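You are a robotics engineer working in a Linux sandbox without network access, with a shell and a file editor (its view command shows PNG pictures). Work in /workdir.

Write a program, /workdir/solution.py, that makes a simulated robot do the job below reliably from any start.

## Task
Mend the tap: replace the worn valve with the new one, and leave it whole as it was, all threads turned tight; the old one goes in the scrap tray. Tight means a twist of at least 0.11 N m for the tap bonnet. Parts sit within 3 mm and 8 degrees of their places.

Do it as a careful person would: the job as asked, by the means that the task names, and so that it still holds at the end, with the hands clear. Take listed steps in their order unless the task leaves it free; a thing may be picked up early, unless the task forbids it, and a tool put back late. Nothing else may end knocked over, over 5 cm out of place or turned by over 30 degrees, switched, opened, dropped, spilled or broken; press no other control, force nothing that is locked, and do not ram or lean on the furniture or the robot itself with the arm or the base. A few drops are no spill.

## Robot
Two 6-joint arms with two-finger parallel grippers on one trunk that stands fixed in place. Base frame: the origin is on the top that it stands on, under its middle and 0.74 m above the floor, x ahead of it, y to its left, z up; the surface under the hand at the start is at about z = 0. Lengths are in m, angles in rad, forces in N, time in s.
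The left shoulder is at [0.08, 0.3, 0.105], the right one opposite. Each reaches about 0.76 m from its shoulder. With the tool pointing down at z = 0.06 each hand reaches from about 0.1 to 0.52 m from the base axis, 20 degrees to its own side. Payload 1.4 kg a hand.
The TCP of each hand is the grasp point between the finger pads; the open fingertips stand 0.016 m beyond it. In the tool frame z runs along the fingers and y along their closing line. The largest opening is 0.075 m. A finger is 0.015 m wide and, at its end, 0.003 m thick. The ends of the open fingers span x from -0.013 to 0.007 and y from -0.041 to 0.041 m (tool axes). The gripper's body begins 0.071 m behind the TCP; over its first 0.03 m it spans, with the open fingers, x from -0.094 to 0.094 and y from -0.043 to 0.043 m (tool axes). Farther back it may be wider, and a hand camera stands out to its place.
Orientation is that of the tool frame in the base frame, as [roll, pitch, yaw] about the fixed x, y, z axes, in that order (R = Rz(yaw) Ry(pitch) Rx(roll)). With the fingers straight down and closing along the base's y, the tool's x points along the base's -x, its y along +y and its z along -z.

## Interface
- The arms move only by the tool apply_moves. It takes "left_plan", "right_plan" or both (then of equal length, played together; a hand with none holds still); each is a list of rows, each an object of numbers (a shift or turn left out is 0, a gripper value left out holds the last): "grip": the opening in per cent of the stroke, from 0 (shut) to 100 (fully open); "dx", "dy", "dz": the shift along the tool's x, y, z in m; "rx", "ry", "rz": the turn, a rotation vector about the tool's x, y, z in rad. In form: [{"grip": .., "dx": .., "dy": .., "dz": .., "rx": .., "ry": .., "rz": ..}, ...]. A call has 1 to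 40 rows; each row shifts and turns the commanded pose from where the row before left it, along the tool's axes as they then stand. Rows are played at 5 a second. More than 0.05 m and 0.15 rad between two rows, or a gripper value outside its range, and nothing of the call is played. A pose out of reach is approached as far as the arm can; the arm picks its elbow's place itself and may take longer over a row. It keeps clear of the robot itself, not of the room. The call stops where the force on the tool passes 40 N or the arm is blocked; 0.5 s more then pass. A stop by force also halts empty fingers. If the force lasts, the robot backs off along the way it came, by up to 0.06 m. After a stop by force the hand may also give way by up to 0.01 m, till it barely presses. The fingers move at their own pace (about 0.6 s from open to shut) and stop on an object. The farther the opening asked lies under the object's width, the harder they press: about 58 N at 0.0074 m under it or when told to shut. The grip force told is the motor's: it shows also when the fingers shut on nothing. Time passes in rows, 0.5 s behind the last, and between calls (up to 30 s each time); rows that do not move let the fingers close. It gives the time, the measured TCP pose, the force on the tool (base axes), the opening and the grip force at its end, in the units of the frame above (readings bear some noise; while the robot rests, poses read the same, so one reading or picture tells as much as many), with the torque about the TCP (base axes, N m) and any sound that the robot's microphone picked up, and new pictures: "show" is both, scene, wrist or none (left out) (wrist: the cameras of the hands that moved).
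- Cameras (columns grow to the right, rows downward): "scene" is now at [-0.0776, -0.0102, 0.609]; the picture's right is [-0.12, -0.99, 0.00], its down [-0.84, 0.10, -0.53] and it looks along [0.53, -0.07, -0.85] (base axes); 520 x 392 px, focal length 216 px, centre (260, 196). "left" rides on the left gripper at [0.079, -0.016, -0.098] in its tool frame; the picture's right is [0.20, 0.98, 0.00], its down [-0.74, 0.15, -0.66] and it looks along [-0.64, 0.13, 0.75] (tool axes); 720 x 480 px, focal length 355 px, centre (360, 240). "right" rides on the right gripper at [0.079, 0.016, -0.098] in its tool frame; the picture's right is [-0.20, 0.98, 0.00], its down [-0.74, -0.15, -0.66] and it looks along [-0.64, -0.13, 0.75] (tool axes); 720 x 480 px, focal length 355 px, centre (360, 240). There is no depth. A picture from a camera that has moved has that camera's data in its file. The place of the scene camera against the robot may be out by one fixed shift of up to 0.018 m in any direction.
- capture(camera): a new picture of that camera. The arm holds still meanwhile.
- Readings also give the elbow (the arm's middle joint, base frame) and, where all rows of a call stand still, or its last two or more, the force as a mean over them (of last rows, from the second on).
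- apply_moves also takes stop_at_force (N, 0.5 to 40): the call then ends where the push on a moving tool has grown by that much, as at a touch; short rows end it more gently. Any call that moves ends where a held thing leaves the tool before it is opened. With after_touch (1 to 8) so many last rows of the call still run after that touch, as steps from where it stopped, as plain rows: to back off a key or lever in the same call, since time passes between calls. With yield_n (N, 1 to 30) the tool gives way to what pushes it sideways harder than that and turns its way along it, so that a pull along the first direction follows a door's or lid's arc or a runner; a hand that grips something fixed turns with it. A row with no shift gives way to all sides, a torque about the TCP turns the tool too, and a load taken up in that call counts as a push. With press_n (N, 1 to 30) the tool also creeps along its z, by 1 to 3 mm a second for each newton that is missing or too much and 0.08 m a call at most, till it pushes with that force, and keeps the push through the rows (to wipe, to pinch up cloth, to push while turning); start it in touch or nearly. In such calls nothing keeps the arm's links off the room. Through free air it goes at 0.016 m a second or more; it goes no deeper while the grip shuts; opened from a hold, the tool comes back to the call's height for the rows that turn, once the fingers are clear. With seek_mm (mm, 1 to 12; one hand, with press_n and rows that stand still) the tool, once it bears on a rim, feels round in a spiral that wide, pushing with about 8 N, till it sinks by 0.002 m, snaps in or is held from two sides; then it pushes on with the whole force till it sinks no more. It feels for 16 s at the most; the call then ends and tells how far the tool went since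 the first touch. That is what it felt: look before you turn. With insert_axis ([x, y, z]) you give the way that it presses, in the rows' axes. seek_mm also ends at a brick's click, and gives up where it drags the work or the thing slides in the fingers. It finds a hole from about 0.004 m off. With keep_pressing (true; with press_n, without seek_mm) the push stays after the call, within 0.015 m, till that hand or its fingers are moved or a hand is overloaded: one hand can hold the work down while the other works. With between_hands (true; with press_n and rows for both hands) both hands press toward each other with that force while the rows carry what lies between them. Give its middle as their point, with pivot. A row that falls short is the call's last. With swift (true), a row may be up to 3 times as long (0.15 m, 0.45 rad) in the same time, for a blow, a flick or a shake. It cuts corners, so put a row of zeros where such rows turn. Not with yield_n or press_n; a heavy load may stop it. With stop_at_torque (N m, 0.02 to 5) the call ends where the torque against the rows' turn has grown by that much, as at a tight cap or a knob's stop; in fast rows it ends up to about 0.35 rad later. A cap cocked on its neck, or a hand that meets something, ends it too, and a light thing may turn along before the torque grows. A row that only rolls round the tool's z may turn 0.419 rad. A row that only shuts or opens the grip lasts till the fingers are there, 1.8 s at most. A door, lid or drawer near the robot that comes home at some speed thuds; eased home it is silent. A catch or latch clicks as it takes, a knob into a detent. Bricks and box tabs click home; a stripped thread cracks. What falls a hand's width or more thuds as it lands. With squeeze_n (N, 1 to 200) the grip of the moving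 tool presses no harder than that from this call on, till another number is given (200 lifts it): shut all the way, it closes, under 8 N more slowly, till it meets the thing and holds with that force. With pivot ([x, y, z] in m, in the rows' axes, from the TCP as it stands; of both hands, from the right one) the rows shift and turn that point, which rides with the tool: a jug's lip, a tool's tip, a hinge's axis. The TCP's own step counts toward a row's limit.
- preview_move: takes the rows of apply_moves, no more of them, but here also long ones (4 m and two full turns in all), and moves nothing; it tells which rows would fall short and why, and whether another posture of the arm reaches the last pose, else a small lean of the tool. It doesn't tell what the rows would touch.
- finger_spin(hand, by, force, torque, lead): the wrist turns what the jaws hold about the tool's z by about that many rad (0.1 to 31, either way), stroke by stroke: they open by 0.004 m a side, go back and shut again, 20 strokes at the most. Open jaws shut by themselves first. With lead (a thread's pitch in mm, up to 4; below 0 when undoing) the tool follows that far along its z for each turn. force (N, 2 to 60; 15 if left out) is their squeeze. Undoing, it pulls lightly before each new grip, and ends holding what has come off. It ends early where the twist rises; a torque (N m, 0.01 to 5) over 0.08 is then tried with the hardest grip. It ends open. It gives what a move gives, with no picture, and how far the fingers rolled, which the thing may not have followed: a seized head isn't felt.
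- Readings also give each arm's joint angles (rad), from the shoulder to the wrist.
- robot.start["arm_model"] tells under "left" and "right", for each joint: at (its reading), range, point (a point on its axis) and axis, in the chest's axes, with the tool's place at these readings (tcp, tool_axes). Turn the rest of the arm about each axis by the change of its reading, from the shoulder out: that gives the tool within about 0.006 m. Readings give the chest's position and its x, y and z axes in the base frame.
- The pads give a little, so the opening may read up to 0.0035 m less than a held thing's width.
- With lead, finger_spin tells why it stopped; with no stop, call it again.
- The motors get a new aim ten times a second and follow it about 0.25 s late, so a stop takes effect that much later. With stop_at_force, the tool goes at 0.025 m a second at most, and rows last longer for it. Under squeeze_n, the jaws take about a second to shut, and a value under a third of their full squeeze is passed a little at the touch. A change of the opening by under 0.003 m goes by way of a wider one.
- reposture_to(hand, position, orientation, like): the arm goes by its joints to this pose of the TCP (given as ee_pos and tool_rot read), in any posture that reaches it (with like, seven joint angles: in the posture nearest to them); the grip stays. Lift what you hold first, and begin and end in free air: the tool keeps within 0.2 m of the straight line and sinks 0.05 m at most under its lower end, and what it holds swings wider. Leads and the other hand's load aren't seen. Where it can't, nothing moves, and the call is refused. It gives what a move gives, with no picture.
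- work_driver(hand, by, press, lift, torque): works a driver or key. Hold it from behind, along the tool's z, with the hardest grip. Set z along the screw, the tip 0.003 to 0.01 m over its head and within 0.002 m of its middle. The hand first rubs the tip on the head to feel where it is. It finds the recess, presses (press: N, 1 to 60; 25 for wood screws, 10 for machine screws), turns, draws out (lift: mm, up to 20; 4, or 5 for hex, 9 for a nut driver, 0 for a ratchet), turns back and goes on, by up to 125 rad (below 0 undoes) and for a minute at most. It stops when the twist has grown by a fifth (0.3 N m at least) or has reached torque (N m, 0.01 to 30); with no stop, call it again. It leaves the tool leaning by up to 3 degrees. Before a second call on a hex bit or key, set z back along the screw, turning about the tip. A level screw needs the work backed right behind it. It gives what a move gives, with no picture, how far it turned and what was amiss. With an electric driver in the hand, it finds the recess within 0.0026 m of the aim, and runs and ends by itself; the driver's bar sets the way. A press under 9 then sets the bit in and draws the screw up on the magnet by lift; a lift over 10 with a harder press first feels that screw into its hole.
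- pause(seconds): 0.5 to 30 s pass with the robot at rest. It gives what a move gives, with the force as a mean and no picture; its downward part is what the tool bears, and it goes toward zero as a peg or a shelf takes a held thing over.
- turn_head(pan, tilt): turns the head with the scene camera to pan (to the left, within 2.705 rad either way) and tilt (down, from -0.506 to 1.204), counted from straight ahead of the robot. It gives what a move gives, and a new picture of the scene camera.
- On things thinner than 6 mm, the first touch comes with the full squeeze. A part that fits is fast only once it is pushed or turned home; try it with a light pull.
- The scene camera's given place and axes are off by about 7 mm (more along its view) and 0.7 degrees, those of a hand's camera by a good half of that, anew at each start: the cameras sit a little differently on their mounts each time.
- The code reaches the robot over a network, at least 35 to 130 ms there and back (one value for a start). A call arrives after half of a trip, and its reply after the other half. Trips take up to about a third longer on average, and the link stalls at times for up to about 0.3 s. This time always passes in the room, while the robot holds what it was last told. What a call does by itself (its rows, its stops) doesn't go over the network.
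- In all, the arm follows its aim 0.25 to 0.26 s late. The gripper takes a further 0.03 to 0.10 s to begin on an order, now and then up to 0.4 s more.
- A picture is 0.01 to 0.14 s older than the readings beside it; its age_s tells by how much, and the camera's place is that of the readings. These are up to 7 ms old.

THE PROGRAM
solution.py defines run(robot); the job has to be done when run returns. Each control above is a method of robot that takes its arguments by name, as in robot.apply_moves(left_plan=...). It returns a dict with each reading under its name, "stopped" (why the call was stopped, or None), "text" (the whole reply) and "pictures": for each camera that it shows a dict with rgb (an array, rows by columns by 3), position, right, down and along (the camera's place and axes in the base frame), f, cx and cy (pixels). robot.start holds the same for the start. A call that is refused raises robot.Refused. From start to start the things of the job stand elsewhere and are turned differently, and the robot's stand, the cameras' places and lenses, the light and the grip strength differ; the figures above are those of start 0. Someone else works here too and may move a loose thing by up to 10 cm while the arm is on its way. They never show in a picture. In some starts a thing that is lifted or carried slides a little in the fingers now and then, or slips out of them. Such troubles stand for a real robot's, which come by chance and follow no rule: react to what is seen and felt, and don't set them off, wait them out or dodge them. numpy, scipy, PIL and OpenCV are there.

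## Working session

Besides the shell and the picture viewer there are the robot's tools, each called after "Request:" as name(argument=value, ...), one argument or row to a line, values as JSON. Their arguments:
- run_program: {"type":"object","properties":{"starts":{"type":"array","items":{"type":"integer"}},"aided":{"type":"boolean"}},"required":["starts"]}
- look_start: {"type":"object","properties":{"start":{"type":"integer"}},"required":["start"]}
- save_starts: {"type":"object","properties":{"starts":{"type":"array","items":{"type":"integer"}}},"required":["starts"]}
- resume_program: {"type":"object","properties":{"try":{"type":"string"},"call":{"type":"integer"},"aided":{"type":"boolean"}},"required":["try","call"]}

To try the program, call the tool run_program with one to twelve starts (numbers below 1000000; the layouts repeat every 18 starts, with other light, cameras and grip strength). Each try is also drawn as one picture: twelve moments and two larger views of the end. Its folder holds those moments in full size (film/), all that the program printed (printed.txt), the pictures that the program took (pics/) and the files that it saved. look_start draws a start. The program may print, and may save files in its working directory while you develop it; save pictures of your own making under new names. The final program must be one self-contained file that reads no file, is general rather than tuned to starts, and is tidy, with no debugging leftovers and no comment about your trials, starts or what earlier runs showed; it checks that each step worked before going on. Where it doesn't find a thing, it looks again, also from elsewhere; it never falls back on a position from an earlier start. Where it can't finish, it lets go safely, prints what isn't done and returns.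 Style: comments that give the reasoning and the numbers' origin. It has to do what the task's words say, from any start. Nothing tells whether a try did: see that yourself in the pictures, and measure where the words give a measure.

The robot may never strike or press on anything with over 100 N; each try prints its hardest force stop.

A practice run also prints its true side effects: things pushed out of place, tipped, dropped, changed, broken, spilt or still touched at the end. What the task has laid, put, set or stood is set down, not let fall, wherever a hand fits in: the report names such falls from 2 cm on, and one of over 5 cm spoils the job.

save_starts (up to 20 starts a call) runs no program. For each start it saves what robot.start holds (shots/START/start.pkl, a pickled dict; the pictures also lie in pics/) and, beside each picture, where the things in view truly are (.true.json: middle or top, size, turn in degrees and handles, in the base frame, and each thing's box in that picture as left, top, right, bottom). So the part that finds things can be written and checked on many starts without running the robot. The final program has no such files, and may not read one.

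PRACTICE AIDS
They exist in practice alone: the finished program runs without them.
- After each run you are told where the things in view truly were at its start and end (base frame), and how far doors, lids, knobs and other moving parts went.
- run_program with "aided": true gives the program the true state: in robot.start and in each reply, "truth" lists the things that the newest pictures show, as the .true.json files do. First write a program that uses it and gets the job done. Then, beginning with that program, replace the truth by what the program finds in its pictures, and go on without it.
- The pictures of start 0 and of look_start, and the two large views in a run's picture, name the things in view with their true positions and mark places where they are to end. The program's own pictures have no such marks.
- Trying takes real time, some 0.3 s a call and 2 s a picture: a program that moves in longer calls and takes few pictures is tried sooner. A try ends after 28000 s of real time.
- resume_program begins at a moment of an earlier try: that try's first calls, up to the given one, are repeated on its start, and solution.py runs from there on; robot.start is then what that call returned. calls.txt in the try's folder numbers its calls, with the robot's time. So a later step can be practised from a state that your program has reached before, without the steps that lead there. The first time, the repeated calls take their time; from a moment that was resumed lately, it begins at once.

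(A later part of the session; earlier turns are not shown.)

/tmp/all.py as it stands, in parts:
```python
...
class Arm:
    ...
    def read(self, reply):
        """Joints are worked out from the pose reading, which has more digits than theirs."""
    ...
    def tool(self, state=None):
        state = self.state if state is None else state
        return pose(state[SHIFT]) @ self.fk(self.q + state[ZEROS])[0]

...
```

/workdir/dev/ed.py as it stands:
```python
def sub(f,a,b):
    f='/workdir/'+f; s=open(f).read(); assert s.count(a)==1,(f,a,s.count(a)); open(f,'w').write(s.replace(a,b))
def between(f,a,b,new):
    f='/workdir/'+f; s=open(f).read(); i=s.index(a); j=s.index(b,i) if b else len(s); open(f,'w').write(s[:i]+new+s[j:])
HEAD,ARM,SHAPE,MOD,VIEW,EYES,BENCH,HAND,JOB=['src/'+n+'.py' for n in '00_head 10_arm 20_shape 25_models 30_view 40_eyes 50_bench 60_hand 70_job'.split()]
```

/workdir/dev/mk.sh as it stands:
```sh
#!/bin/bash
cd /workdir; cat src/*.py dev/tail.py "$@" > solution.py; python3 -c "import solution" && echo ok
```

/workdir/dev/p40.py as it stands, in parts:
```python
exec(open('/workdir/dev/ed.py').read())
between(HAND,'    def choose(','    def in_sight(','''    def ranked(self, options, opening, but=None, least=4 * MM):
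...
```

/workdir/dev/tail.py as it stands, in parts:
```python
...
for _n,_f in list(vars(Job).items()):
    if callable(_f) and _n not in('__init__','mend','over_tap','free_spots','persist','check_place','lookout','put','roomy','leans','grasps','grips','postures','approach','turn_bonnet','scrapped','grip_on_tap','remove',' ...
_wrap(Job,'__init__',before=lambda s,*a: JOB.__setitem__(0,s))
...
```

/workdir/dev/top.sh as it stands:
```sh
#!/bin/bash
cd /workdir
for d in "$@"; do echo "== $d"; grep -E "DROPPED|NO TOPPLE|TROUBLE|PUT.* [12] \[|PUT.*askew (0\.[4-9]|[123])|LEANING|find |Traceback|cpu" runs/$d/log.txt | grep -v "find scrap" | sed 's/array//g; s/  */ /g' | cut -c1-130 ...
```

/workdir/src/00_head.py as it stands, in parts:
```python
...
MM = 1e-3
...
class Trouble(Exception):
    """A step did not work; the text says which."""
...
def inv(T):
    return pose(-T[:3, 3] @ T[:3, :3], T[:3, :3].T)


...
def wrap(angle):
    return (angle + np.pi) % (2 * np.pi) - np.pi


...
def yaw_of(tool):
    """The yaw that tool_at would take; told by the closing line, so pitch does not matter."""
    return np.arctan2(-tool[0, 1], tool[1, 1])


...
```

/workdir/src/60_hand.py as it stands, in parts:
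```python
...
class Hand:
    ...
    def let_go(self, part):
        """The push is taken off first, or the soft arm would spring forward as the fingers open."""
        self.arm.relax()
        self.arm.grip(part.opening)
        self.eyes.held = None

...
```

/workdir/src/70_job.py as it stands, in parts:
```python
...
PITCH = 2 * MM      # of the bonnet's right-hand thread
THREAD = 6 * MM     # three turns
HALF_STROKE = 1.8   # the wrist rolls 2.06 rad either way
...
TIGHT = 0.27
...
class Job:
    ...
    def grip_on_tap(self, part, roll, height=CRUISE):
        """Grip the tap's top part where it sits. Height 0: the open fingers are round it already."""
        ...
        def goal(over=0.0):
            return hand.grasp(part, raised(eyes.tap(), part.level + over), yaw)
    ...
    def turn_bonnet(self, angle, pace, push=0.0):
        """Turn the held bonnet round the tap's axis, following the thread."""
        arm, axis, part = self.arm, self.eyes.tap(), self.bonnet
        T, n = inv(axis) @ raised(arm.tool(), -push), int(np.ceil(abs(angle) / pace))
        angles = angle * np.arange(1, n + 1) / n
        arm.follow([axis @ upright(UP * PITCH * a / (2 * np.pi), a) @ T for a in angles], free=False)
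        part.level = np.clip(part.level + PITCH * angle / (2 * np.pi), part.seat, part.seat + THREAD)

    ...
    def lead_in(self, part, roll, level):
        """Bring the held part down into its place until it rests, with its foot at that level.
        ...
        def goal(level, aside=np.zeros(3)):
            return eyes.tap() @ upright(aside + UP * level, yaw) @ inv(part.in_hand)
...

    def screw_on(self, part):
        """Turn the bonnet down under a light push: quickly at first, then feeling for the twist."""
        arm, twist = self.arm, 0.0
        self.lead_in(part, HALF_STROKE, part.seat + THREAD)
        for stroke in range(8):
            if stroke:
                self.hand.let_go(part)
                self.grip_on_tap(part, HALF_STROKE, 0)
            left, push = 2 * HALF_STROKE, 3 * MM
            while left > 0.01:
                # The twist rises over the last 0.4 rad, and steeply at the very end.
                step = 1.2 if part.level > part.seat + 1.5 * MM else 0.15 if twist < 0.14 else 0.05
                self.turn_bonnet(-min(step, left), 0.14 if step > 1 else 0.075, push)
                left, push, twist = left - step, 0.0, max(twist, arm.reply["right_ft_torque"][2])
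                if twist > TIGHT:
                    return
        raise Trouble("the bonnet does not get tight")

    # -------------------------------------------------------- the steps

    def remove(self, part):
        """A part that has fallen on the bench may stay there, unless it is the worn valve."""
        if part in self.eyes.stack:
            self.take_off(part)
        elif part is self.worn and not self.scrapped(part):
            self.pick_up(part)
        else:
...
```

```bash
cd /workdir; cat > dev/p41.py <<'E'
exec(open('/workdir/dev/ed.py').read())
sub(JOB,'''        part.level = np.clip(part.level + PITCH * angle / (2 * np.pi), part.seat, part.seat + THREAD)''',
'''        turned = angle + wrap(yaw_of(inv(axis) @ arm.tool()) - yaw_of(T) - angle)
        part.level = np.clip(part.level + PITCH * turned / (2 * np.pi), part.seat, part.seat + THREAD)''')
between(JOB,'    def screw_on(','    # -------------------------------------------------------- the steps','''    def screw_on(self, part):
        """Turn the bonnet down under a light push: quickly at first, then feeling for the twist.

        A twist well before the thread's end is only a rough spot, unless it grows to twice the goal.
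        """
        arm, twists = self.arm, [0.0]
        self.lead_in(part, HALF_STROKE, part.seat + THREAD)
        for stroke in range(8):
            if stroke:
                self.hand.let_go(part)
                self.grip_on_tap(part, HALF_STROKE, 0)
            left, push = 2 * HALF_STROKE, 3 * MM
            while left > 0.01:
                # The twist rises over the last 0.4 rad, and steeply at the very end.
                step = 1.2 if part.level > part.seat + 1.5 * MM else 0.15 if max(twists[-6:]) < 0.14 else 0.05
                self.turn_bonnet(-min(step, left), 0.14 if step > 1 else 0.075, push)
                left, push = left - step, 0.0
                twists.append(arm.reply["right_ft_torque"][2])
                if twists[-1] > TIGHT and part.level < part.seat + 0.3 * MM:
                    return
                if twists[-1] > 2 * TIGHT:
                    raise Trouble("the bonnet binds on its thread")
        raise Trouble("the bonnet does not get tight")

''')
E
python3 dev/p41.py; awk 'length>110{print FILENAME": "FNR}' src/*.py; sed -i "s/'put','roomy',/'put','roomy','next_grips',/" dev/tail.py; dev/mk.sh
```

```text
ok
```

Request:
run_program(
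  starts=[2016,2017,2018,2019,2020,2021,2022,2023,2024],
)

```text
start 2016: the program ran to its end; ended at 492 s after 335 calls; force stops 0; side effects: none; picture: runs/036_start2016/film.png
truly, at the start (base frame, m): new valve middle [0.359, -0.201, 0.024], turned 90.0 degrees; tap bonnet middle [0.246, -0.16, 0.104], turned -90.0 degrees; tap lever middle [0.233, -0.16, 0.12], turned -90.0 degrees; tap scrap top [0.143, -0.151, 0.004], turned -145.0 degrees; pulley frame middle [0.376, 0.36, 0.038], turned -90.0 degrees; cover plate middle [0.486, 0.36, 0.015], turned -90.0 degrees; cable guard middle [0.436, 0.16, 0.02], turned -90.0 degrees; rubber bumper middle [0.261, 0.325, 0.009], turned -90.0 degrees; star knob middle [0.261, 0.255, 0.009], turned -90.0 degrees; pulley wheel middle [0.346, 0.16, 0.01], turned -90.0 degrees; short spacer middle [0.256, 0.185, 0.005], turned -90.0 degrees; brass bush middle [0.256, 0.12, 0.014], turned -90.0 degrees; tap leaflet middle [0.543, -0.091, 0.133], turned -86.0 degrees; pulley leaflet middle [0.665, 0.36, 0.133], turned -90.0 degrees; yellow mailer left lid wing middle [0.364, -0.533, 0.002], turned to 0.0 degrees (shut 90.0, open 0.0); yellow mailer left inner wall middle [0.191, -0.453, 0.002], turned to 0.0 degrees (shut 90.0, open 0.0)
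truly, at the end (base frame, m): tap bonnet middle [0.246, -0.16, 0.104], turned 63.0 degrees; tap lever middle [0.233, -0.16, 0.12], turned -90.0 degrees; worn valve middle [0.147, -0.154, 0.028], turned -73.0 degrees; tap scrap top [0.143, -0.151, 0.004], turned -145.0 degrees; pulley frame middle [0.376, 0.36, 0.038], turned -90.0 degrees; cover plate middle [0.486, 0.36, 0.015], turned -90.0 degrees; cable guard middle [0.436, 0.16, 0.02], turned -90.0 degrees; rubber bumper middle [0.261, 0.325, 0.009], turned -90.0 degrees; star knob middle [0.261, 0.255, 0.009], turned -90.0 degrees; pulley wheel middle [0.346, 0.16, 0.01], turned -90.0 degrees; long spacer middle [0.261, 0.395, 0.02], turned -90.0 degrees; short spacer middle [0.256, 0.185, 0.005], turned -90.0 degrees; scrap tray middle [0.143, -0.151, 0.013], turned -145.0 degrees; brass bush middle [0.256, 0.12, 0.014], turned -90.0 degrees; pulley leaflet middle [0.665, 0.36, 0.133], turned -90.0 degrees; pulley wheel middle [0.346, 0.56, 0.01], turned -90.0 degrees
truly, parts that move: yellow mailer left lid wing turns from 90 (shut) to 0 (open) degrees: 0 at the start, 0 to 0 on the way, 0 at the end; yellow mailer left inner wall turns from 90 (shut) to 0 (open) degrees: 0 at the start, 0 to 0 on the way, 0 at the end; yellow mailer left wall top turns from 90 (shut) to 0 (open) degrees: 0 at the start, 0 to 0 on the way, 0 at the end
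The tap is mended.

start 2017: the program ran to its end; ended at 479 s after 327 calls; force stops 0; side effects: none; picture: runs/036_start2017/film.png
truly, at the start (base frame, m): new valve middle [0.223, 0.001, 0.024], turned -145.0 degrees; tap bonnet middle [0.246, -0.21, 0.104], turned -90.0 degrees; tap lever middle [0.233, -0.21, 0.12], turned -90.0 degrees; tap scrap top [0.235, -0.337, 0.004], turned 98.0 degrees; pulley frame middle [0.376, 0.31, 0.038], turned -90.0 degrees; cover plate middle [0.486, 0.31, 0.015], turned -90.0 degrees; long spacer middle [0.261, 0.345, 0.02], turned -90.0 degrees; rubber bumper middle [0.261, 0.275, 0.009], turned -90.0 degrees; star knob middle [0.261, 0.205, 0.009], turned -90.0 degrees; scrap tray middle [0.235, -0.337, 0.013], turned 98.0 degrees; cable guard middle [0.436, 0.11, 0.02], turned -90.0 degrees; pulley wheel middle [0.346, 0.11, 0.01], turned -90.0 degrees; tap leaflet middle [0.581, -0.163, 0.133], turned -92.0 degrees; short spacer middle [0.256, 0.135, 0.005], turned -90.0 degrees; pulley wheel middle [0.346, 0.51, 0.01], turned -90.0 degrees; pulley leaflet middle [0.665, 0.31, 0.133], turned -90.0 degrees
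truly, at the end (base frame, m): tap bonnet middle [0.246, -0.21, 0.104], turned 69.0 degrees; tap lever middle [0.233, -0.21, 0.12], turned -90.0 degrees; worn valve middle [0.24, -0.34, 0.028], turned -123.0 degrees; tap scrap top [0.235, -0.337, 0.004], turned 98.0 degrees; pulley frame middle [0.376, 0.31, 0.038], turned -90.0 degrees; cover plate middle [0.486, 0.31, 0.015], turned -90.0 degrees; long spacer middle [0.261, 0.345, 0.02], turned -90.0 degrees; rubber bumper middle [0.261, 0.275, 0.009], turned -90.0 degrees; star knob middle [0.261, 0.205, 0.009], turned -90.0 degrees; cable guard middle [0.436, 0.11, 0.02], turned -90.0 degrees; pulley wheel middle [0.346, 0.11, 0.01], turned -90.0 degrees; short spacer middle [0.256, 0.135, 0.005], turned -90.0 degrees; pulley wheel middle [0.346, 0.51, 0.01], turned -90.0 degrees; scrap tray middle [0.235, -0.337, 0.013], turned 98.0 degrees; pulley leaflet middle [0.665, 0.31, 0.133], turned -90.0 degrees; brass bush middle [0.256, 0.07, 0.014], turned -90.0 degrees
truly, parts that move: yellow mailer left inner wall turns from 90 (shut) to 0 (open) degrees: 0 at the start, 0 to 0 on the way, 0 at the end; yellow mailer left wall top turns from 90 (shut) to 0 (open) degrees: 0 at the start, 0 to 0 on the way, 0 at the end; yellow mailer left outer wall turns from 90 (shut) to 0 (open) degrees: -0 at the start, -0 to -0 on the way, -0 at the end
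The tap is mended.

start 2018: the program ran to its end; ended at 516 s after 329 calls; force stops 0; side effects: none; picture: runs/036_start2018/film.png
truly, at the start (base frame, m): new valve middle [0.163, -0.059, 0.024], turned -69.0 degrees; tap bonnet middle [0.146, -0.16, 0.104], turned -90.0 degrees; tap lever middle [0.133, -0.16, 0.12], turned -90.0 degrees; tap scrap top [0.235, -0.293, 0.004], turned -76.0 degrees; cover plate middle [0.386, 0.36, 0.015], turned -90.0 degrees; pulley frame middle [0.276, 0.36, 0.038], turned -90.0 degrees; pulley leaflet middle [0.565, 0.36, 0.133], turned -90.0 degrees; cable guard middle [0.336, 0.16, 0.02], turned -90.0 degrees; scrap tray middle [0.235, -0.293, 0.013], turned -76.0 degrees; tap leaflet middle [0.497, -0.109, 0.133], turned -80.0 degrees; pulley wheel middle [0.246, 0.16, 0.01], turned -90.0 degrees; rubber bumper middle [0.161, 0.325, 0.009], turned -90.0 degrees; star knob middle [0.161, 0.255, 0.009], turned -90.0 degrees; short spacer middle [0.156, 0.185, 0.005], turned -90.0 degrees; yellow mailer left lid wing middle [0.264, -0.533, 0.002], turned to 0.0 degrees (shut 90.0, open 0.0); brass bush middle [0.156, 0.12, 0.014], turned -90.0 degrees
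truly, at the end (base frame, m): tap bonnet middle [0.146, -0.16, 0.104], turned 55.0 degrees; tap lever middle [0.133, -0.16, 0.12], turned -90.0 degrees; worn valve middle [0.239, -0.297, 0.028], turned -140.0 degrees; tap scrap top [0.235, -0.293, 0.004], turned -76.0 degrees; cover plate middle [0.386, 0.36, 0.015], turned -90.0 degrees; pulley frame middle [0.276, 0.36, 0.038], turned -90.0 degrees; pulley leaflet middle [0.565, 0.36, 0.133], turned -90.0 degrees; cable guard middle [0.336, 0.16, 0.02], turned -90.0 degrees; pulley wheel middle [0.246, 0.16, 0.01], turned -90.0 degrees; rubber bumper middle [0.161, 0.325, 0.009], turned -90.0 degrees; star knob middle [0.161, 0.255, 0.009], turned -90.0 degrees; scrap tray middle [0.235, -0.293, 0.013], turned -76.0 degrees; long spacer middle [0.161, 0.395, 0.02], turned -90.0 degrees; short spacer middle [0.156, 0.185, 0.005], turned -90.0 degrees; brass bush middle [0.156, 0.12, 0.014], turned -90.0 degrees; yellow mailer left inner wall middle [0.091, -0.453, 0.002], turned to 0.0 degrees (shut 90.0, open 0.0)
truly, parts that move: yellow mailer left lid wing turns from 90 (shut) to 0 (open) degrees: 0 at the start, 0 to 0 on the way, 0 at the end; yellow mailer left inner wall turns from 90 (shut) to 0 (open) degrees: 0 at the start, 0 to 0 on the way, 0 at the end; yellow mailer left wall top turns from 90 (shut) to 0 (open) degrees: 0 at the start, 0 to 0 on the way, 0 at the end; yellow mailer left back ear turns from 90 (shut) to 0 (open) degrees: 0 at the start, 0 to 0 on the way, 0 at the end
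Trying again, since the spring was not where it had been.
The tap is mended.

start 2019: the program ran to its end; ended at 502 s after 323 calls; force stops 0; side effects: none; picture: runs/036_start2019/film.png
truly, at the start (base frame, m): new valve middle [0.171, -0.144, 0.024], turned -166.0 degrees; tap bonnet middle [0.246, -0.16, 0.104], turned -90.0 degrees; tap lever middle [0.233, -0.16, 0.12], turned -90.0 degrees; tap scrap top [0.213, 0.002, 0.004], turned -61.0 degrees; pulley frame middle [0.376, 0.36, 0.038], turned -90.0 degrees; cover plate middle [0.486, 0.36, 0.015], turned -90.0 degrees; cable guard middle [0.436, 0.16, 0.02], turned -90.0 degrees; rubber bumper middle [0.261, 0.325, 0.009], turned -90.0 degrees; star knob middle [0.261, 0.255, 0.009], turned -90.0 degrees; pulley wheel middle [0.346, 0.16, 0.01], turned -90.0 degrees; tap leaflet middle [0.509, -0.141, 0.133], turned -75.0 degrees; long spacer middle [0.261, 0.395, 0.02], turned -90.0 degrees; short spacer middle [0.256, 0.185, 0.005], turned -90.0 degrees; brass bush middle [0.256, 0.12, 0.014], turned -90.0 degrees; yellow mailer left lid wing middle [0.364, -0.533, 0.002], turned to 0.0 degrees (shut 90.0, open 0.0); pulley leaflet middle [0.665, 0.36, 0.133], turned -90.0 degrees
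truly, at the end (base frame, m): tap bonnet middle [0.246, -0.16, 0.104], turned 65.0 degrees; tap lever middle [0.233, -0.16, 0.12], turned -90.0 degrees; worn valve middle [0.219, -0.002, 0.028], turned -57.0 degrees; tap scrap top [0.213, 0.002, 0.004], turned -61.0 degrees; pulley frame middle [0.376, 0.36, 0.038], turned -90.0 degrees; cover plate middle [0.486, 0.36, 0.015], turned -90.0 degrees; cable guard middle [0.436, 0.16, 0.02], turned -90.0 degrees; rubber bumper middle [0.261, 0.325, 0.009], turned -90.0 degrees; star knob middle [0.261, 0.255, 0.009], turned -90.0 degrees; pulley wheel middle [0.346, 0.16, 0.01], turned -90.0 degrees; long spacer middle [0.261, 0.395, 0.02], turned -90.0 degrees; short spacer middle [0.256, 0.185, 0.005], turned -90.0 degrees; brass bush middle [0.256, 0.12, 0.014], turned -90.0 degrees; scrap tray middle [0.213, 0.002, 0.013], turned -61.0 degrees; pulley leaflet middle [0.665, 0.36, 0.133], turned -90.0 degrees; pulley wheel middle [0.346, 0.56, 0.01], turned -90.0 degrees
truly, parts that move: yellow mailer left lid wing turns from 90 (shut) to 0 (open) degrees: 0 at the start, 0 to 0 on the way, 0 at the end; yellow mailer left inner wall turns from 90 (shut) to 0 (open) degrees: 0 at the start, 0 to 0 on the way, 0 at the end; yellow mailer left wall top turns from 90 (shut) to 0 (open) degrees: 0 at the start, 0 to 0 on the way, 0 at the end
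The tap is mended.

start 2020: the program ran to its end; ended at 544 s after 364 calls; force stops 0; side effects: none; picture: runs/036_start2020/film.png
truly, at the start (base frame, m): new valve middle [0.329, 0.025, 0.024], turned 118.0 degrees; tap bonnet middle [0.196, -0.16, 0.104], turned -90.0 degrees; tap lever middle [0.183, -0.16, 0.12], turned -90.0 degrees; tap scrap top [0.297, -0.262, 0.004], turned 146.0 degrees; cover plate middle [0.436, 0.36, 0.015], turned -90.0 degrees; pulley frame middle [0.326, 0.36, 0.038], turned -90.0 degrees; scrap tray middle [0.297, -0.262, 0.013], turned 146.0 degrees; cable guard middle [0.386, 0.16, 0.02], turned -90.0 degrees; pulley wheel middle [0.296, 0.16, 0.01], turned -90.0 degrees; rubber bumper middle [0.211, 0.325, 0.009], turned -90.0 degrees; star knob middle [0.211, 0.255, 0.009], turned -90.0 degrees; pulley leaflet middle [0.615, 0.36, 0.133], turned -90.0 degrees; tap leaflet middle [0.557, -0.125, 0.133], turned -110.0 degrees; short spacer middle [0.206, 0.185, 0.005], turned -90.0 degrees; brass bush middle [0.206, 0.12, 0.014], turned -90.0 degrees; yellow mailer left lid wing middle [0.314, -0.533, 0.002], turned to 0.0 degrees (shut 90.0, open 0.0)
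truly, at the end (base frame, m): tap bonnet middle [0.196, -0.16, 0.104], turned 74.0 degrees; tap lever middle [0.183, -0.16, 0.12], turned -89.0 degrees; worn valve middle [0.295, -0.264, 0.028], turned -126.0 degrees; tap scrap top [0.297, -0.262, 0.004], turned 146.0 degrees; cover plate middle [0.436, 0.36, 0.015], turned -90.0 degrees; pulley frame middle [0.326, 0.36, 0.038], turned -90.0 degrees; cable guard middle [0.386, 0.16, 0.02], turned -90.0 degrees; pulley wheel middle [0.296, 0.16, 0.01], turned -90.0 degrees; rubber bumper middle [0.211, 0.325, 0.009], turned -90.0 degrees; star knob middle [0.211, 0.255, 0.009], turned -90.0 degrees; pulley leaflet middle [0.615, 0.36, 0.133], turned -90.0 degrees; long spacer middle [0.211, 0.395, 0.02], turned -90.0 degrees; short spacer middle [0.206, 0.185, 0.005], turned -90.0 degrees; scrap tray middle [0.297, -0.262, 0.013], turned 146.0 degrees; brass bush middle [0.206, 0.12, 0.014], turned -90.0 degrees; pulley wheel middle [0.296, 0.56, 0.01], turned -90.0 degrees
truly, parts that move: yellow mailer left lid wing turns from 90 (shut) to 0 (open) degrees: 0 at the start, 0 to 0 on the way, 0 at the end; yellow mailer left inner wall turns from 90 (shut) to 0 (open) degrees: 0 at the start, 0 to 0 on the way, 0 at the end; yellow mailer left wall top turns from 90 (shut) to 0 (open) degrees: 0 at the start, 0 to 0 on the way, 0 at the end; yellow mailer left back ear turns from 90 (shut) to 0 (open) degrees: 0 at the start, 0 to 0 on the way, 0 at the end
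Trying again, since the spring was not where it had been.
The tap is mended.

start 2021: the program ran to its end; ended at 599 s after 380 calls; force stops 0; side effects: none; picture: runs/036_start2021/film.png
truly, at the start (base frame, m): new valve middle [0.203, -0.254, 0.024], turned -31.0 degrees; tap bonnet middle [0.246, -0.16, 0.104], turned -90.0 degrees; tap lever middle [0.233, -0.16, 0.12], turned -90.0 degrees; tap scrap top [0.181, -0.073, 0.004], turned -125.0 degrees; pulley frame middle [0.376, 0.36, 0.038], turned -90.0 degrees; tap leaflet middle [0.498, -0.117, 0.133], turned -96.0 degrees; cover plate middle [0.486, 0.36, 0.015], turned -90.0 degrees; cable guard middle [0.436, 0.16, 0.02], turned -90.0 degrees; rubber bumper middle [0.261, 0.325, 0.009], turned -90.0 degrees; star knob middle [0.261, 0.255, 0.009], turned -90.0 degrees; pulley wheel middle [0.346, 0.16, 0.01], turned -90.0 degrees; long spacer middle [0.261, 0.395, 0.02], turned -90.0 degrees; short spacer middle [0.256, 0.185, 0.005], turned -90.0 degrees; brass bush middle [0.256, 0.12, 0.014], turned -90.0 degrees; pulley leaflet middle [0.665, 0.36, 0.133], turned -90.0 degrees; scrap tray middle [0.181, -0.073, 0.013], turned -125.0 degrees
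truly, at the end (base frame, m): tap bonnet middle [0.246, -0.16, 0.104], turned -17.0 degrees; tap lever middle [0.233, -0.16, 0.12], turned -90.0 degrees; worn valve middle [0.187, -0.076, 0.028], turned -74.0 degrees; tap scrap top [0.181, -0.073, 0.004], turned -125.0 degrees; pulley frame middle [0.376, 0.36, 0.038], turned -90.0 degrees; cover plate middle [0.486, 0.36, 0.015], turned -90.0 degrees; cable guard middle [0.436, 0.16, 0.02], turned -90.0 degrees; rubber bumper middle [0.261, 0.325, 0.009], turned -90.0 degrees; star knob middle [0.261, 0.255, 0.009], turned -90.0 degrees; pulley wheel middle [0.346, 0.16, 0.01], turned -90.0 degrees; long spacer middle [0.261, 0.395, 0.02], turned -90.0 degrees; short spacer middle [0.256, 0.185, 0.005], turned -90.0 degrees; scrap tray middle [0.181, -0.073, 0.013], turned -125.0 degrees; brass bush middle [0.256, 0.12, 0.014], turned -90.0 degrees; pulley leaflet middle [0.665, 0.36, 0.133], turned -90.0 degrees; tap leaflet middle [0.498, -0.117, 0.133], turned -96.0 degrees
truly, parts that move: yellow mailer left inner wall turns from 90 (shut) to 0 (open) degrees: 0 at the start, 0 to 0 on the way, 0 at the end; yellow mailer left wall top turns from 90 (shut) to 0 (open) degrees: 0 at the start, 0 to 0 on the way, 0 at the end; yellow mailer left back ear turns from 90 (shut) to 0 (open) degrees: 0 at the start, 0 to 0 on the way, 0 at the end; yellow mailer left lid wing turns from 90 (shut) to 0 (open) degrees: 0 at the start, 0 to 0 on the way, 0 at the end; yellow mailer left outer wall turns from 90 (shut) to 0 (open) degrees: -0 at the start, -0 to -0 on the way, -0 at the end
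Trying again, since the bonnet was not where it had been.
Trying again, since the bonnet is held awkwardly.
The tap is mended.

start 2022: the program ran to its end; ended at 523 s after 345 calls; force stops 0; side effects: none; picture: runs/036_start2022/film.png
truly, at the start (base frame, m): new valve middle [0.192, -0.167, 0.024], turned 100.0 degrees; tap bonnet middle [0.246, -0.16, 0.104], turned -90.0 degrees; tap lever middle [0.233, -0.16, 0.12], turned -90.0 degrees; tap scrap top [0.15, -0.053, 0.004], turned 109.0 degrees; pulley frame middle [0.376, 0.36, 0.038], turned -90.0 degrees; cover plate middle [0.486, 0.36, 0.015], turned -90.0 degrees; cable guard middle [0.436, 0.16, 0.02], turned -90.0 degrees; rubber bumper middle [0.261, 0.325, 0.009], turned -90.0 degrees; star knob middle [0.261, 0.255, 0.009], turned -90.0 degrees; pulley wheel middle [0.346, 0.16, 0.01], turned -90.0 degrees; long spacer middle [0.261, 0.395, 0.02], turned -90.0 degrees; short spacer middle [0.256, 0.185, 0.005], turned -90.0 degrees; tap leaflet middle [0.557, -0.118, 0.133], turned -85.0 degrees; brass bush middle [0.256, 0.12, 0.014], turned -90.0 degrees; yellow mailer left lid wing middle [0.364, -0.533, 0.002], turned to 0.0 degrees (shut 90.0, open 0.0); pulley leaflet middle [0.665, 0.36, 0.133], turned -90.0 degrees
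truly, at the end (base frame, m): tap bonnet middle [0.246, -0.16, 0.104], turned -11.0 degrees; tap lever middle [0.233, -0.16, 0.12], turned -90.0 degrees; worn valve middle [0.151, -0.053, 0.028], turned -56.0 degrees; tap scrap top [0.15, -0.053, 0.004], turned 109.0 degrees; pulley frame middle [0.376, 0.36, 0.038], turned -90.0 degrees; cover plate middle [0.486, 0.36, 0.015], turned -90.0 degrees; cable guard middle [0.436, 0.16, 0.02], turned -90.0 degrees; rubber bumper middle [0.261, 0.325, 0.009], turned -90.0 degrees; star knob middle [0.261, 0.255, 0.009], turned -90.0 degrees; pulley wheel middle [0.346, 0.16, 0.01], turned -90.0 degrees; long spacer middle [0.261, 0.395, 0.02], turned -90.0 degrees; short spacer middle [0.256, 0.185, 0.005], turned -90.0 degrees; brass bush middle [0.256, 0.12, 0.014], turned -90.0 degrees; scrap tray middle [0.15, -0.053, 0.013], turned 109.0 degrees; pulley leaflet middle [0.665, 0.36, 0.133], turned -90.0 degrees; pulley wheel middle [0.346, 0.56, 0.01], turned -90.0 degrees
truly, parts that move: yellow mailer left lid wing turns from 90 (shut) to 0 (open) degrees: 0 at the start, 0 to 0 on the way, 0 at the end; yellow mailer left inner wall turns from 90 (shut) to 0 (open) degrees: 0 at the start, 0 to 0 on the way, 0 at the end; yellow mailer left wall top turns from 90 (shut) to 0 (open) degrees: 0 at the start, 0 to 0 on the way, 0 at the end
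The tap is mended.

start 2023: the program ran to its end; ended at 488 s after 374 calls; force stops 0; side effects: none; picture: runs/036_start2023/film.png
truly, at the start (base frame, m): new valve middle [0.139, -0.251, 0.024], turned -161.0 degrees; tap bonnet middle [0.246, -0.16, 0.104], turned -90.0 degrees; tap lever middle [0.233, -0.16, 0.12], turned -90.0 degrees; tap scrap top [0.23, 0.004, 0.004], turned 74.0 degrees; pulley frame middle [0.376, 0.36, 0.038], turned -90.0 degrees; cover plate middle [0.486, 0.36, 0.015], turned -90.0 degrees; cable guard middle [0.436, 0.16, 0.02], turned -90.0 degrees; rubber bumper middle [0.261, 0.325, 0.009], turned -90.0 degrees; star knob middle [0.261, 0.255, 0.009], turned -90.0 degrees; pulley wheel middle [0.346, 0.16, 0.01], turned -90.0 degrees; long spacer middle [0.261, 0.395, 0.02], turned -90.0 degrees; short spacer middle [0.256, 0.185, 0.005], turned -90.0 degrees; brass bush middle [0.256, 0.12, 0.014], turned -90.0 degrees; tap leaflet middle [0.578, -0.114, 0.133], turned -107.0 degrees; yellow mailer left lid wing middle [0.364, -0.533, 0.002], turned to 0.0 degrees (shut 90.0, open 0.0); pulley leaflet middle [0.665, 0.36, 0.133], turned -90.0 degrees
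truly, at the end (base frame, m): tap bonnet middle [0.246, -0.16, 0.104], turned 94.0 degrees; tap lever middle [0.233, -0.16, 0.12], turned -90.0 degrees; worn valve middle [0.23, 0.003, 0.028], turned -73.0 degrees; tap scrap top [0.23, 0.004, 0.004], turned 74.0 degrees; pulley frame middle [0.376, 0.36, 0.038], turned -90.0 degrees; cover plate middle [0.486, 0.36, 0.015], turned -90.0 degrees; cable guard middle [0.436, 0.16, 0.02], turned -90.0 degrees; rubber bumper middle [0.261, 0.325, 0.009], turned -90.0 degrees; star knob middle [0.261, 0.255, 0.009], turned -90.0 degrees; pulley wheel middle [0.346, 0.16, 0.01], turned -90.0 degrees; long spacer middle [0.261, 0.395, 0.02], turned -90.0 degrees; short spacer middle [0.256, 0.185, 0.005], turned -90.0 degrees; brass bush middle [0.256, 0.12, 0.014], turned -90.0 degrees; scrap tray middle [0.23, 0.004, 0.013], turned 74.0 degrees; pulley leaflet middle [0.665, 0.36, 0.133], turned -90.0 degrees; pulley wheel middle [0.346, 0.56, 0.01], turned -90.0 degrees
truly, parts that move: yellow mailer left lid wing turns from 90 (shut) to 0 (open) degrees: 0 at the start, 0 to 0 on the way, 0 at the end; yellow mailer left inner wall turns from 90 (shut) to 0 (open) degrees: 0 at the start, 0 to 0 on the way, 0 at the end; yellow mailer left wall top turns from 90 (shut) to 0 (open) degrees: 0 at the start, 0 to 0 on the way, 0 at the end
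The tap is mended.

start 2024: the program ran to its end; ended at 507 s after 325 calls; force stops 0; side effects: none; picture: runs/036_start2024/film.png
truly, at the start (base frame, m): new valve middle [0.172, -0.218, 0.024], turned -14.0 degrees; tap bonnet middle [0.246, -0.16, 0.104], turned -90.0 degrees; tap lever middle [0.233, -0.16, 0.12], turned -90.0 degrees; tap scrap top [0.255, 0.01, 0.004], turned -20.0 degrees; pulley frame middle [0.376, 0.36, 0.038], turned -90.0 degrees; tap leaflet middle [0.489, -0.136, 0.133], turned -92.0 degrees; cover plate middle [0.486, 0.36, 0.015], turned -90.0 degrees; cable guard middle [0.436, 0.16, 0.02], turned -90.0 degrees; rubber bumper middle [0.261, 0.325, 0.009], turned -90.0 degrees; star knob middle [0.261, 0.255, 0.009], turned -90.0 degrees; pulley wheel middle [0.346, 0.16, 0.01], turned -90.0 degrees; long spacer middle [0.261, 0.395, 0.02], turned -90.0 degrees; short spacer middle [0.256, 0.185, 0.005], turned -90.0 degrees; brass bush middle [0.256, 0.12, 0.014], turned -90.0 degrees; pulley leaflet middle [0.665, 0.36, 0.133], turned -90.0 degrees; scrap tray middle [0.255, 0.01, 0.013], turned -20.0 degrees
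truly, at the end (base frame, m): tap bonnet middle [0.246, -0.16, 0.104], turned 68.0 degrees; tap lever middle [0.233, -0.16, 0.12], turned -90.0 degrees; worn valve middle [0.261, 0.011, 0.028], turned -73.0 degrees; tap scrap top [0.255, 0.01, 0.004], turned -20.0 degrees; pulley frame middle [0.376, 0.36, 0.038], turned -90.0 degrees; cover plate middle [0.486, 0.36, 0.015], turned -90.0 degrees; cable guard middle [0.436, 0.16, 0.02], turned -90.0 degrees; rubber bumper middle [0.261, 0.325, 0.009], turned -90.0 degrees; star knob middle [0.261, 0.255, 0.009], turned -90.0 degrees; pulley wheel middle [0.346, 0.16, 0.01], turned -90.0 degrees; long spacer middle [0.261, 0.395, 0.02], turned -90.0 degrees; short spacer middle [0.256, 0.185, 0.005], turned -90.0 degrees; brass bush middle [0.256, 0.12, 0.014], turned -90.0 degrees; pulley leaflet middle [0.665, 0.36, 0.133], turned -90.0 degrees; scrap tray middle [0.255, 0.01, 0.013], turned -20.0 degrees; tap leaflet middle [0.489, -0.136, 0.133], turned -92.0 degrees
truly, parts that move: yellow mailer left inner wall turns from 90 (shut) to 0 (open) degrees: 0 at the start, 0 to 0 on the way, 0 at the end; yellow mailer left wall top turns from 90 (shut) to 0 (open) degrees: 0 at the start, 0 to 0 on the way, 0 at the end
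The tap is mended.
```

```bash
cd /workdir; dev/top.sh 036_start2021 036_start2018 036_start2020; grep -E "see bonnet|close bonnet|held" runs/036_start2021/log.txt | sed -n '/see bonnet 0/,$p' | cut -c1-140 | head -8; grep -H twist runs/036*/log.txt | cut -c1-70; cat dev/sum.sh
```

```text
== 036_start2021
[6] find new valve (([ 200.4, -254.4, -0.3]), 0, ([ 0.1, 0. , 10. ]))
[200] find bonnet (([ 316.4, -341.6, -0. ]), 0, ([-0., 0., 10.]))
[200] TROUBLE the bonnet was not where it had been
[213] TROUBLE the bonnet is held awkwardly
[380] cpu 85 pics 69
== 036_start2018
[6] find new valve (([161.6, -60.5, 0. ]), 0, ([ 0. , -0.1, 10. ]))
[171] find spring (([315.9, -94.9, -0.8]), 0, ([ 0., 0., 10.]))
[171] TROUBLE the spring was not where it had been
[329] cpu 48 pics 60
== 036_start2020
[6] find new valve None
[8] find new valve (([328.4, 20.3, -0.2]), 0, ([ 0., -0., 10.]))
[172] find spring (([144.9, -34.5, -0.8]), 0, ([ 0., 0., 10.]))
[172] TROUBLE the spring was not where it had been
[364] cpu 52 pics 60
[191]    see bonnet 0 0.07 [-0.  -0.   0.2  0.4  0.1 -0. ] [ 299.8 -260.5   -0.5]
[205]    see bonnet 1 0.74 [ 1.2 -1.1  1.  -5.  -0.7  0. ] [ 317.9 -342.8    0.7]
[207]    see bonnet 1 0.57 [-0.8  0.3  0.4  0.1 -3.6  1.7] [ 317.8 -342.8    0.6]
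[209]    see bonnet 1 0.56 [ 0.2 -0.2 -0.1  2.  -0.6  1.8] [ 317.8 -342.9    0.6]
[211]    close bonnet 0.0367 [ 2.7  0.  18.9]
[213]    held 1 0.65 [ 3.1 -0.2 18.4] [-489.4    0.9] 
[213] TROUBLE the bonnet is held awkwardly
[216]    held 1 0.65 [ 3.2  0.  18.7] [-497.9   -6.8] 
runs/036_start2016/log.txt:[305]    twist 0.33
runs/036_start2017/log.txt:[288]    twist 0.45
runs/036_start2018/log.txt:[298]    twist 0.6
runs/036_start2019/log.txt:[291]    twist 0.36
runs/036_start2020/log.txt:[327]    twist 0.38
runs/036_start2021/log.txt:[342]    twist 0.32
runs/036_start2022/log.txt:[300]    twist 0.37
runs/036_start2023/log.txt:[339]    twist 0.43
runs/036_start2024/log.txt:[293]    twist 0.36
#!/bin/bash
# sum.sh 019 : anomalies per start
cd /workdir
for d in $(ls -dv runs/$1_start*); do echo -n "${d#runs/}: "; grep "lead_in\|dip" $d/log.txt | awk '{printf "%s", ($2=="lead_in"? " "substr($3,1,1) : ".")}'; echo -n " tw $(grep twist $d/log.txt | awk '{printf "%s ", $NF}')"; grep "  on_tap" $d/log.txt | sed 's/.*on_tap [a-z ]*//; s/np.float64//g; s/[() ]//g' | tr '\n' ' '; echo -n " cal0:$(grep -c 'cal .* 0 0' $d/log.txt) held0:$(grep -c 'held 0' $d/log.txt) see0:$(grep -c 'see .* 0 0' $d/log.txt) "; grep "TROUBLE\|Trace\| ! " $d/log.txt | grep -v "heard: pop\|heard: snap" | cut -c1-140 | tr '\n' ';'; echo; done
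```

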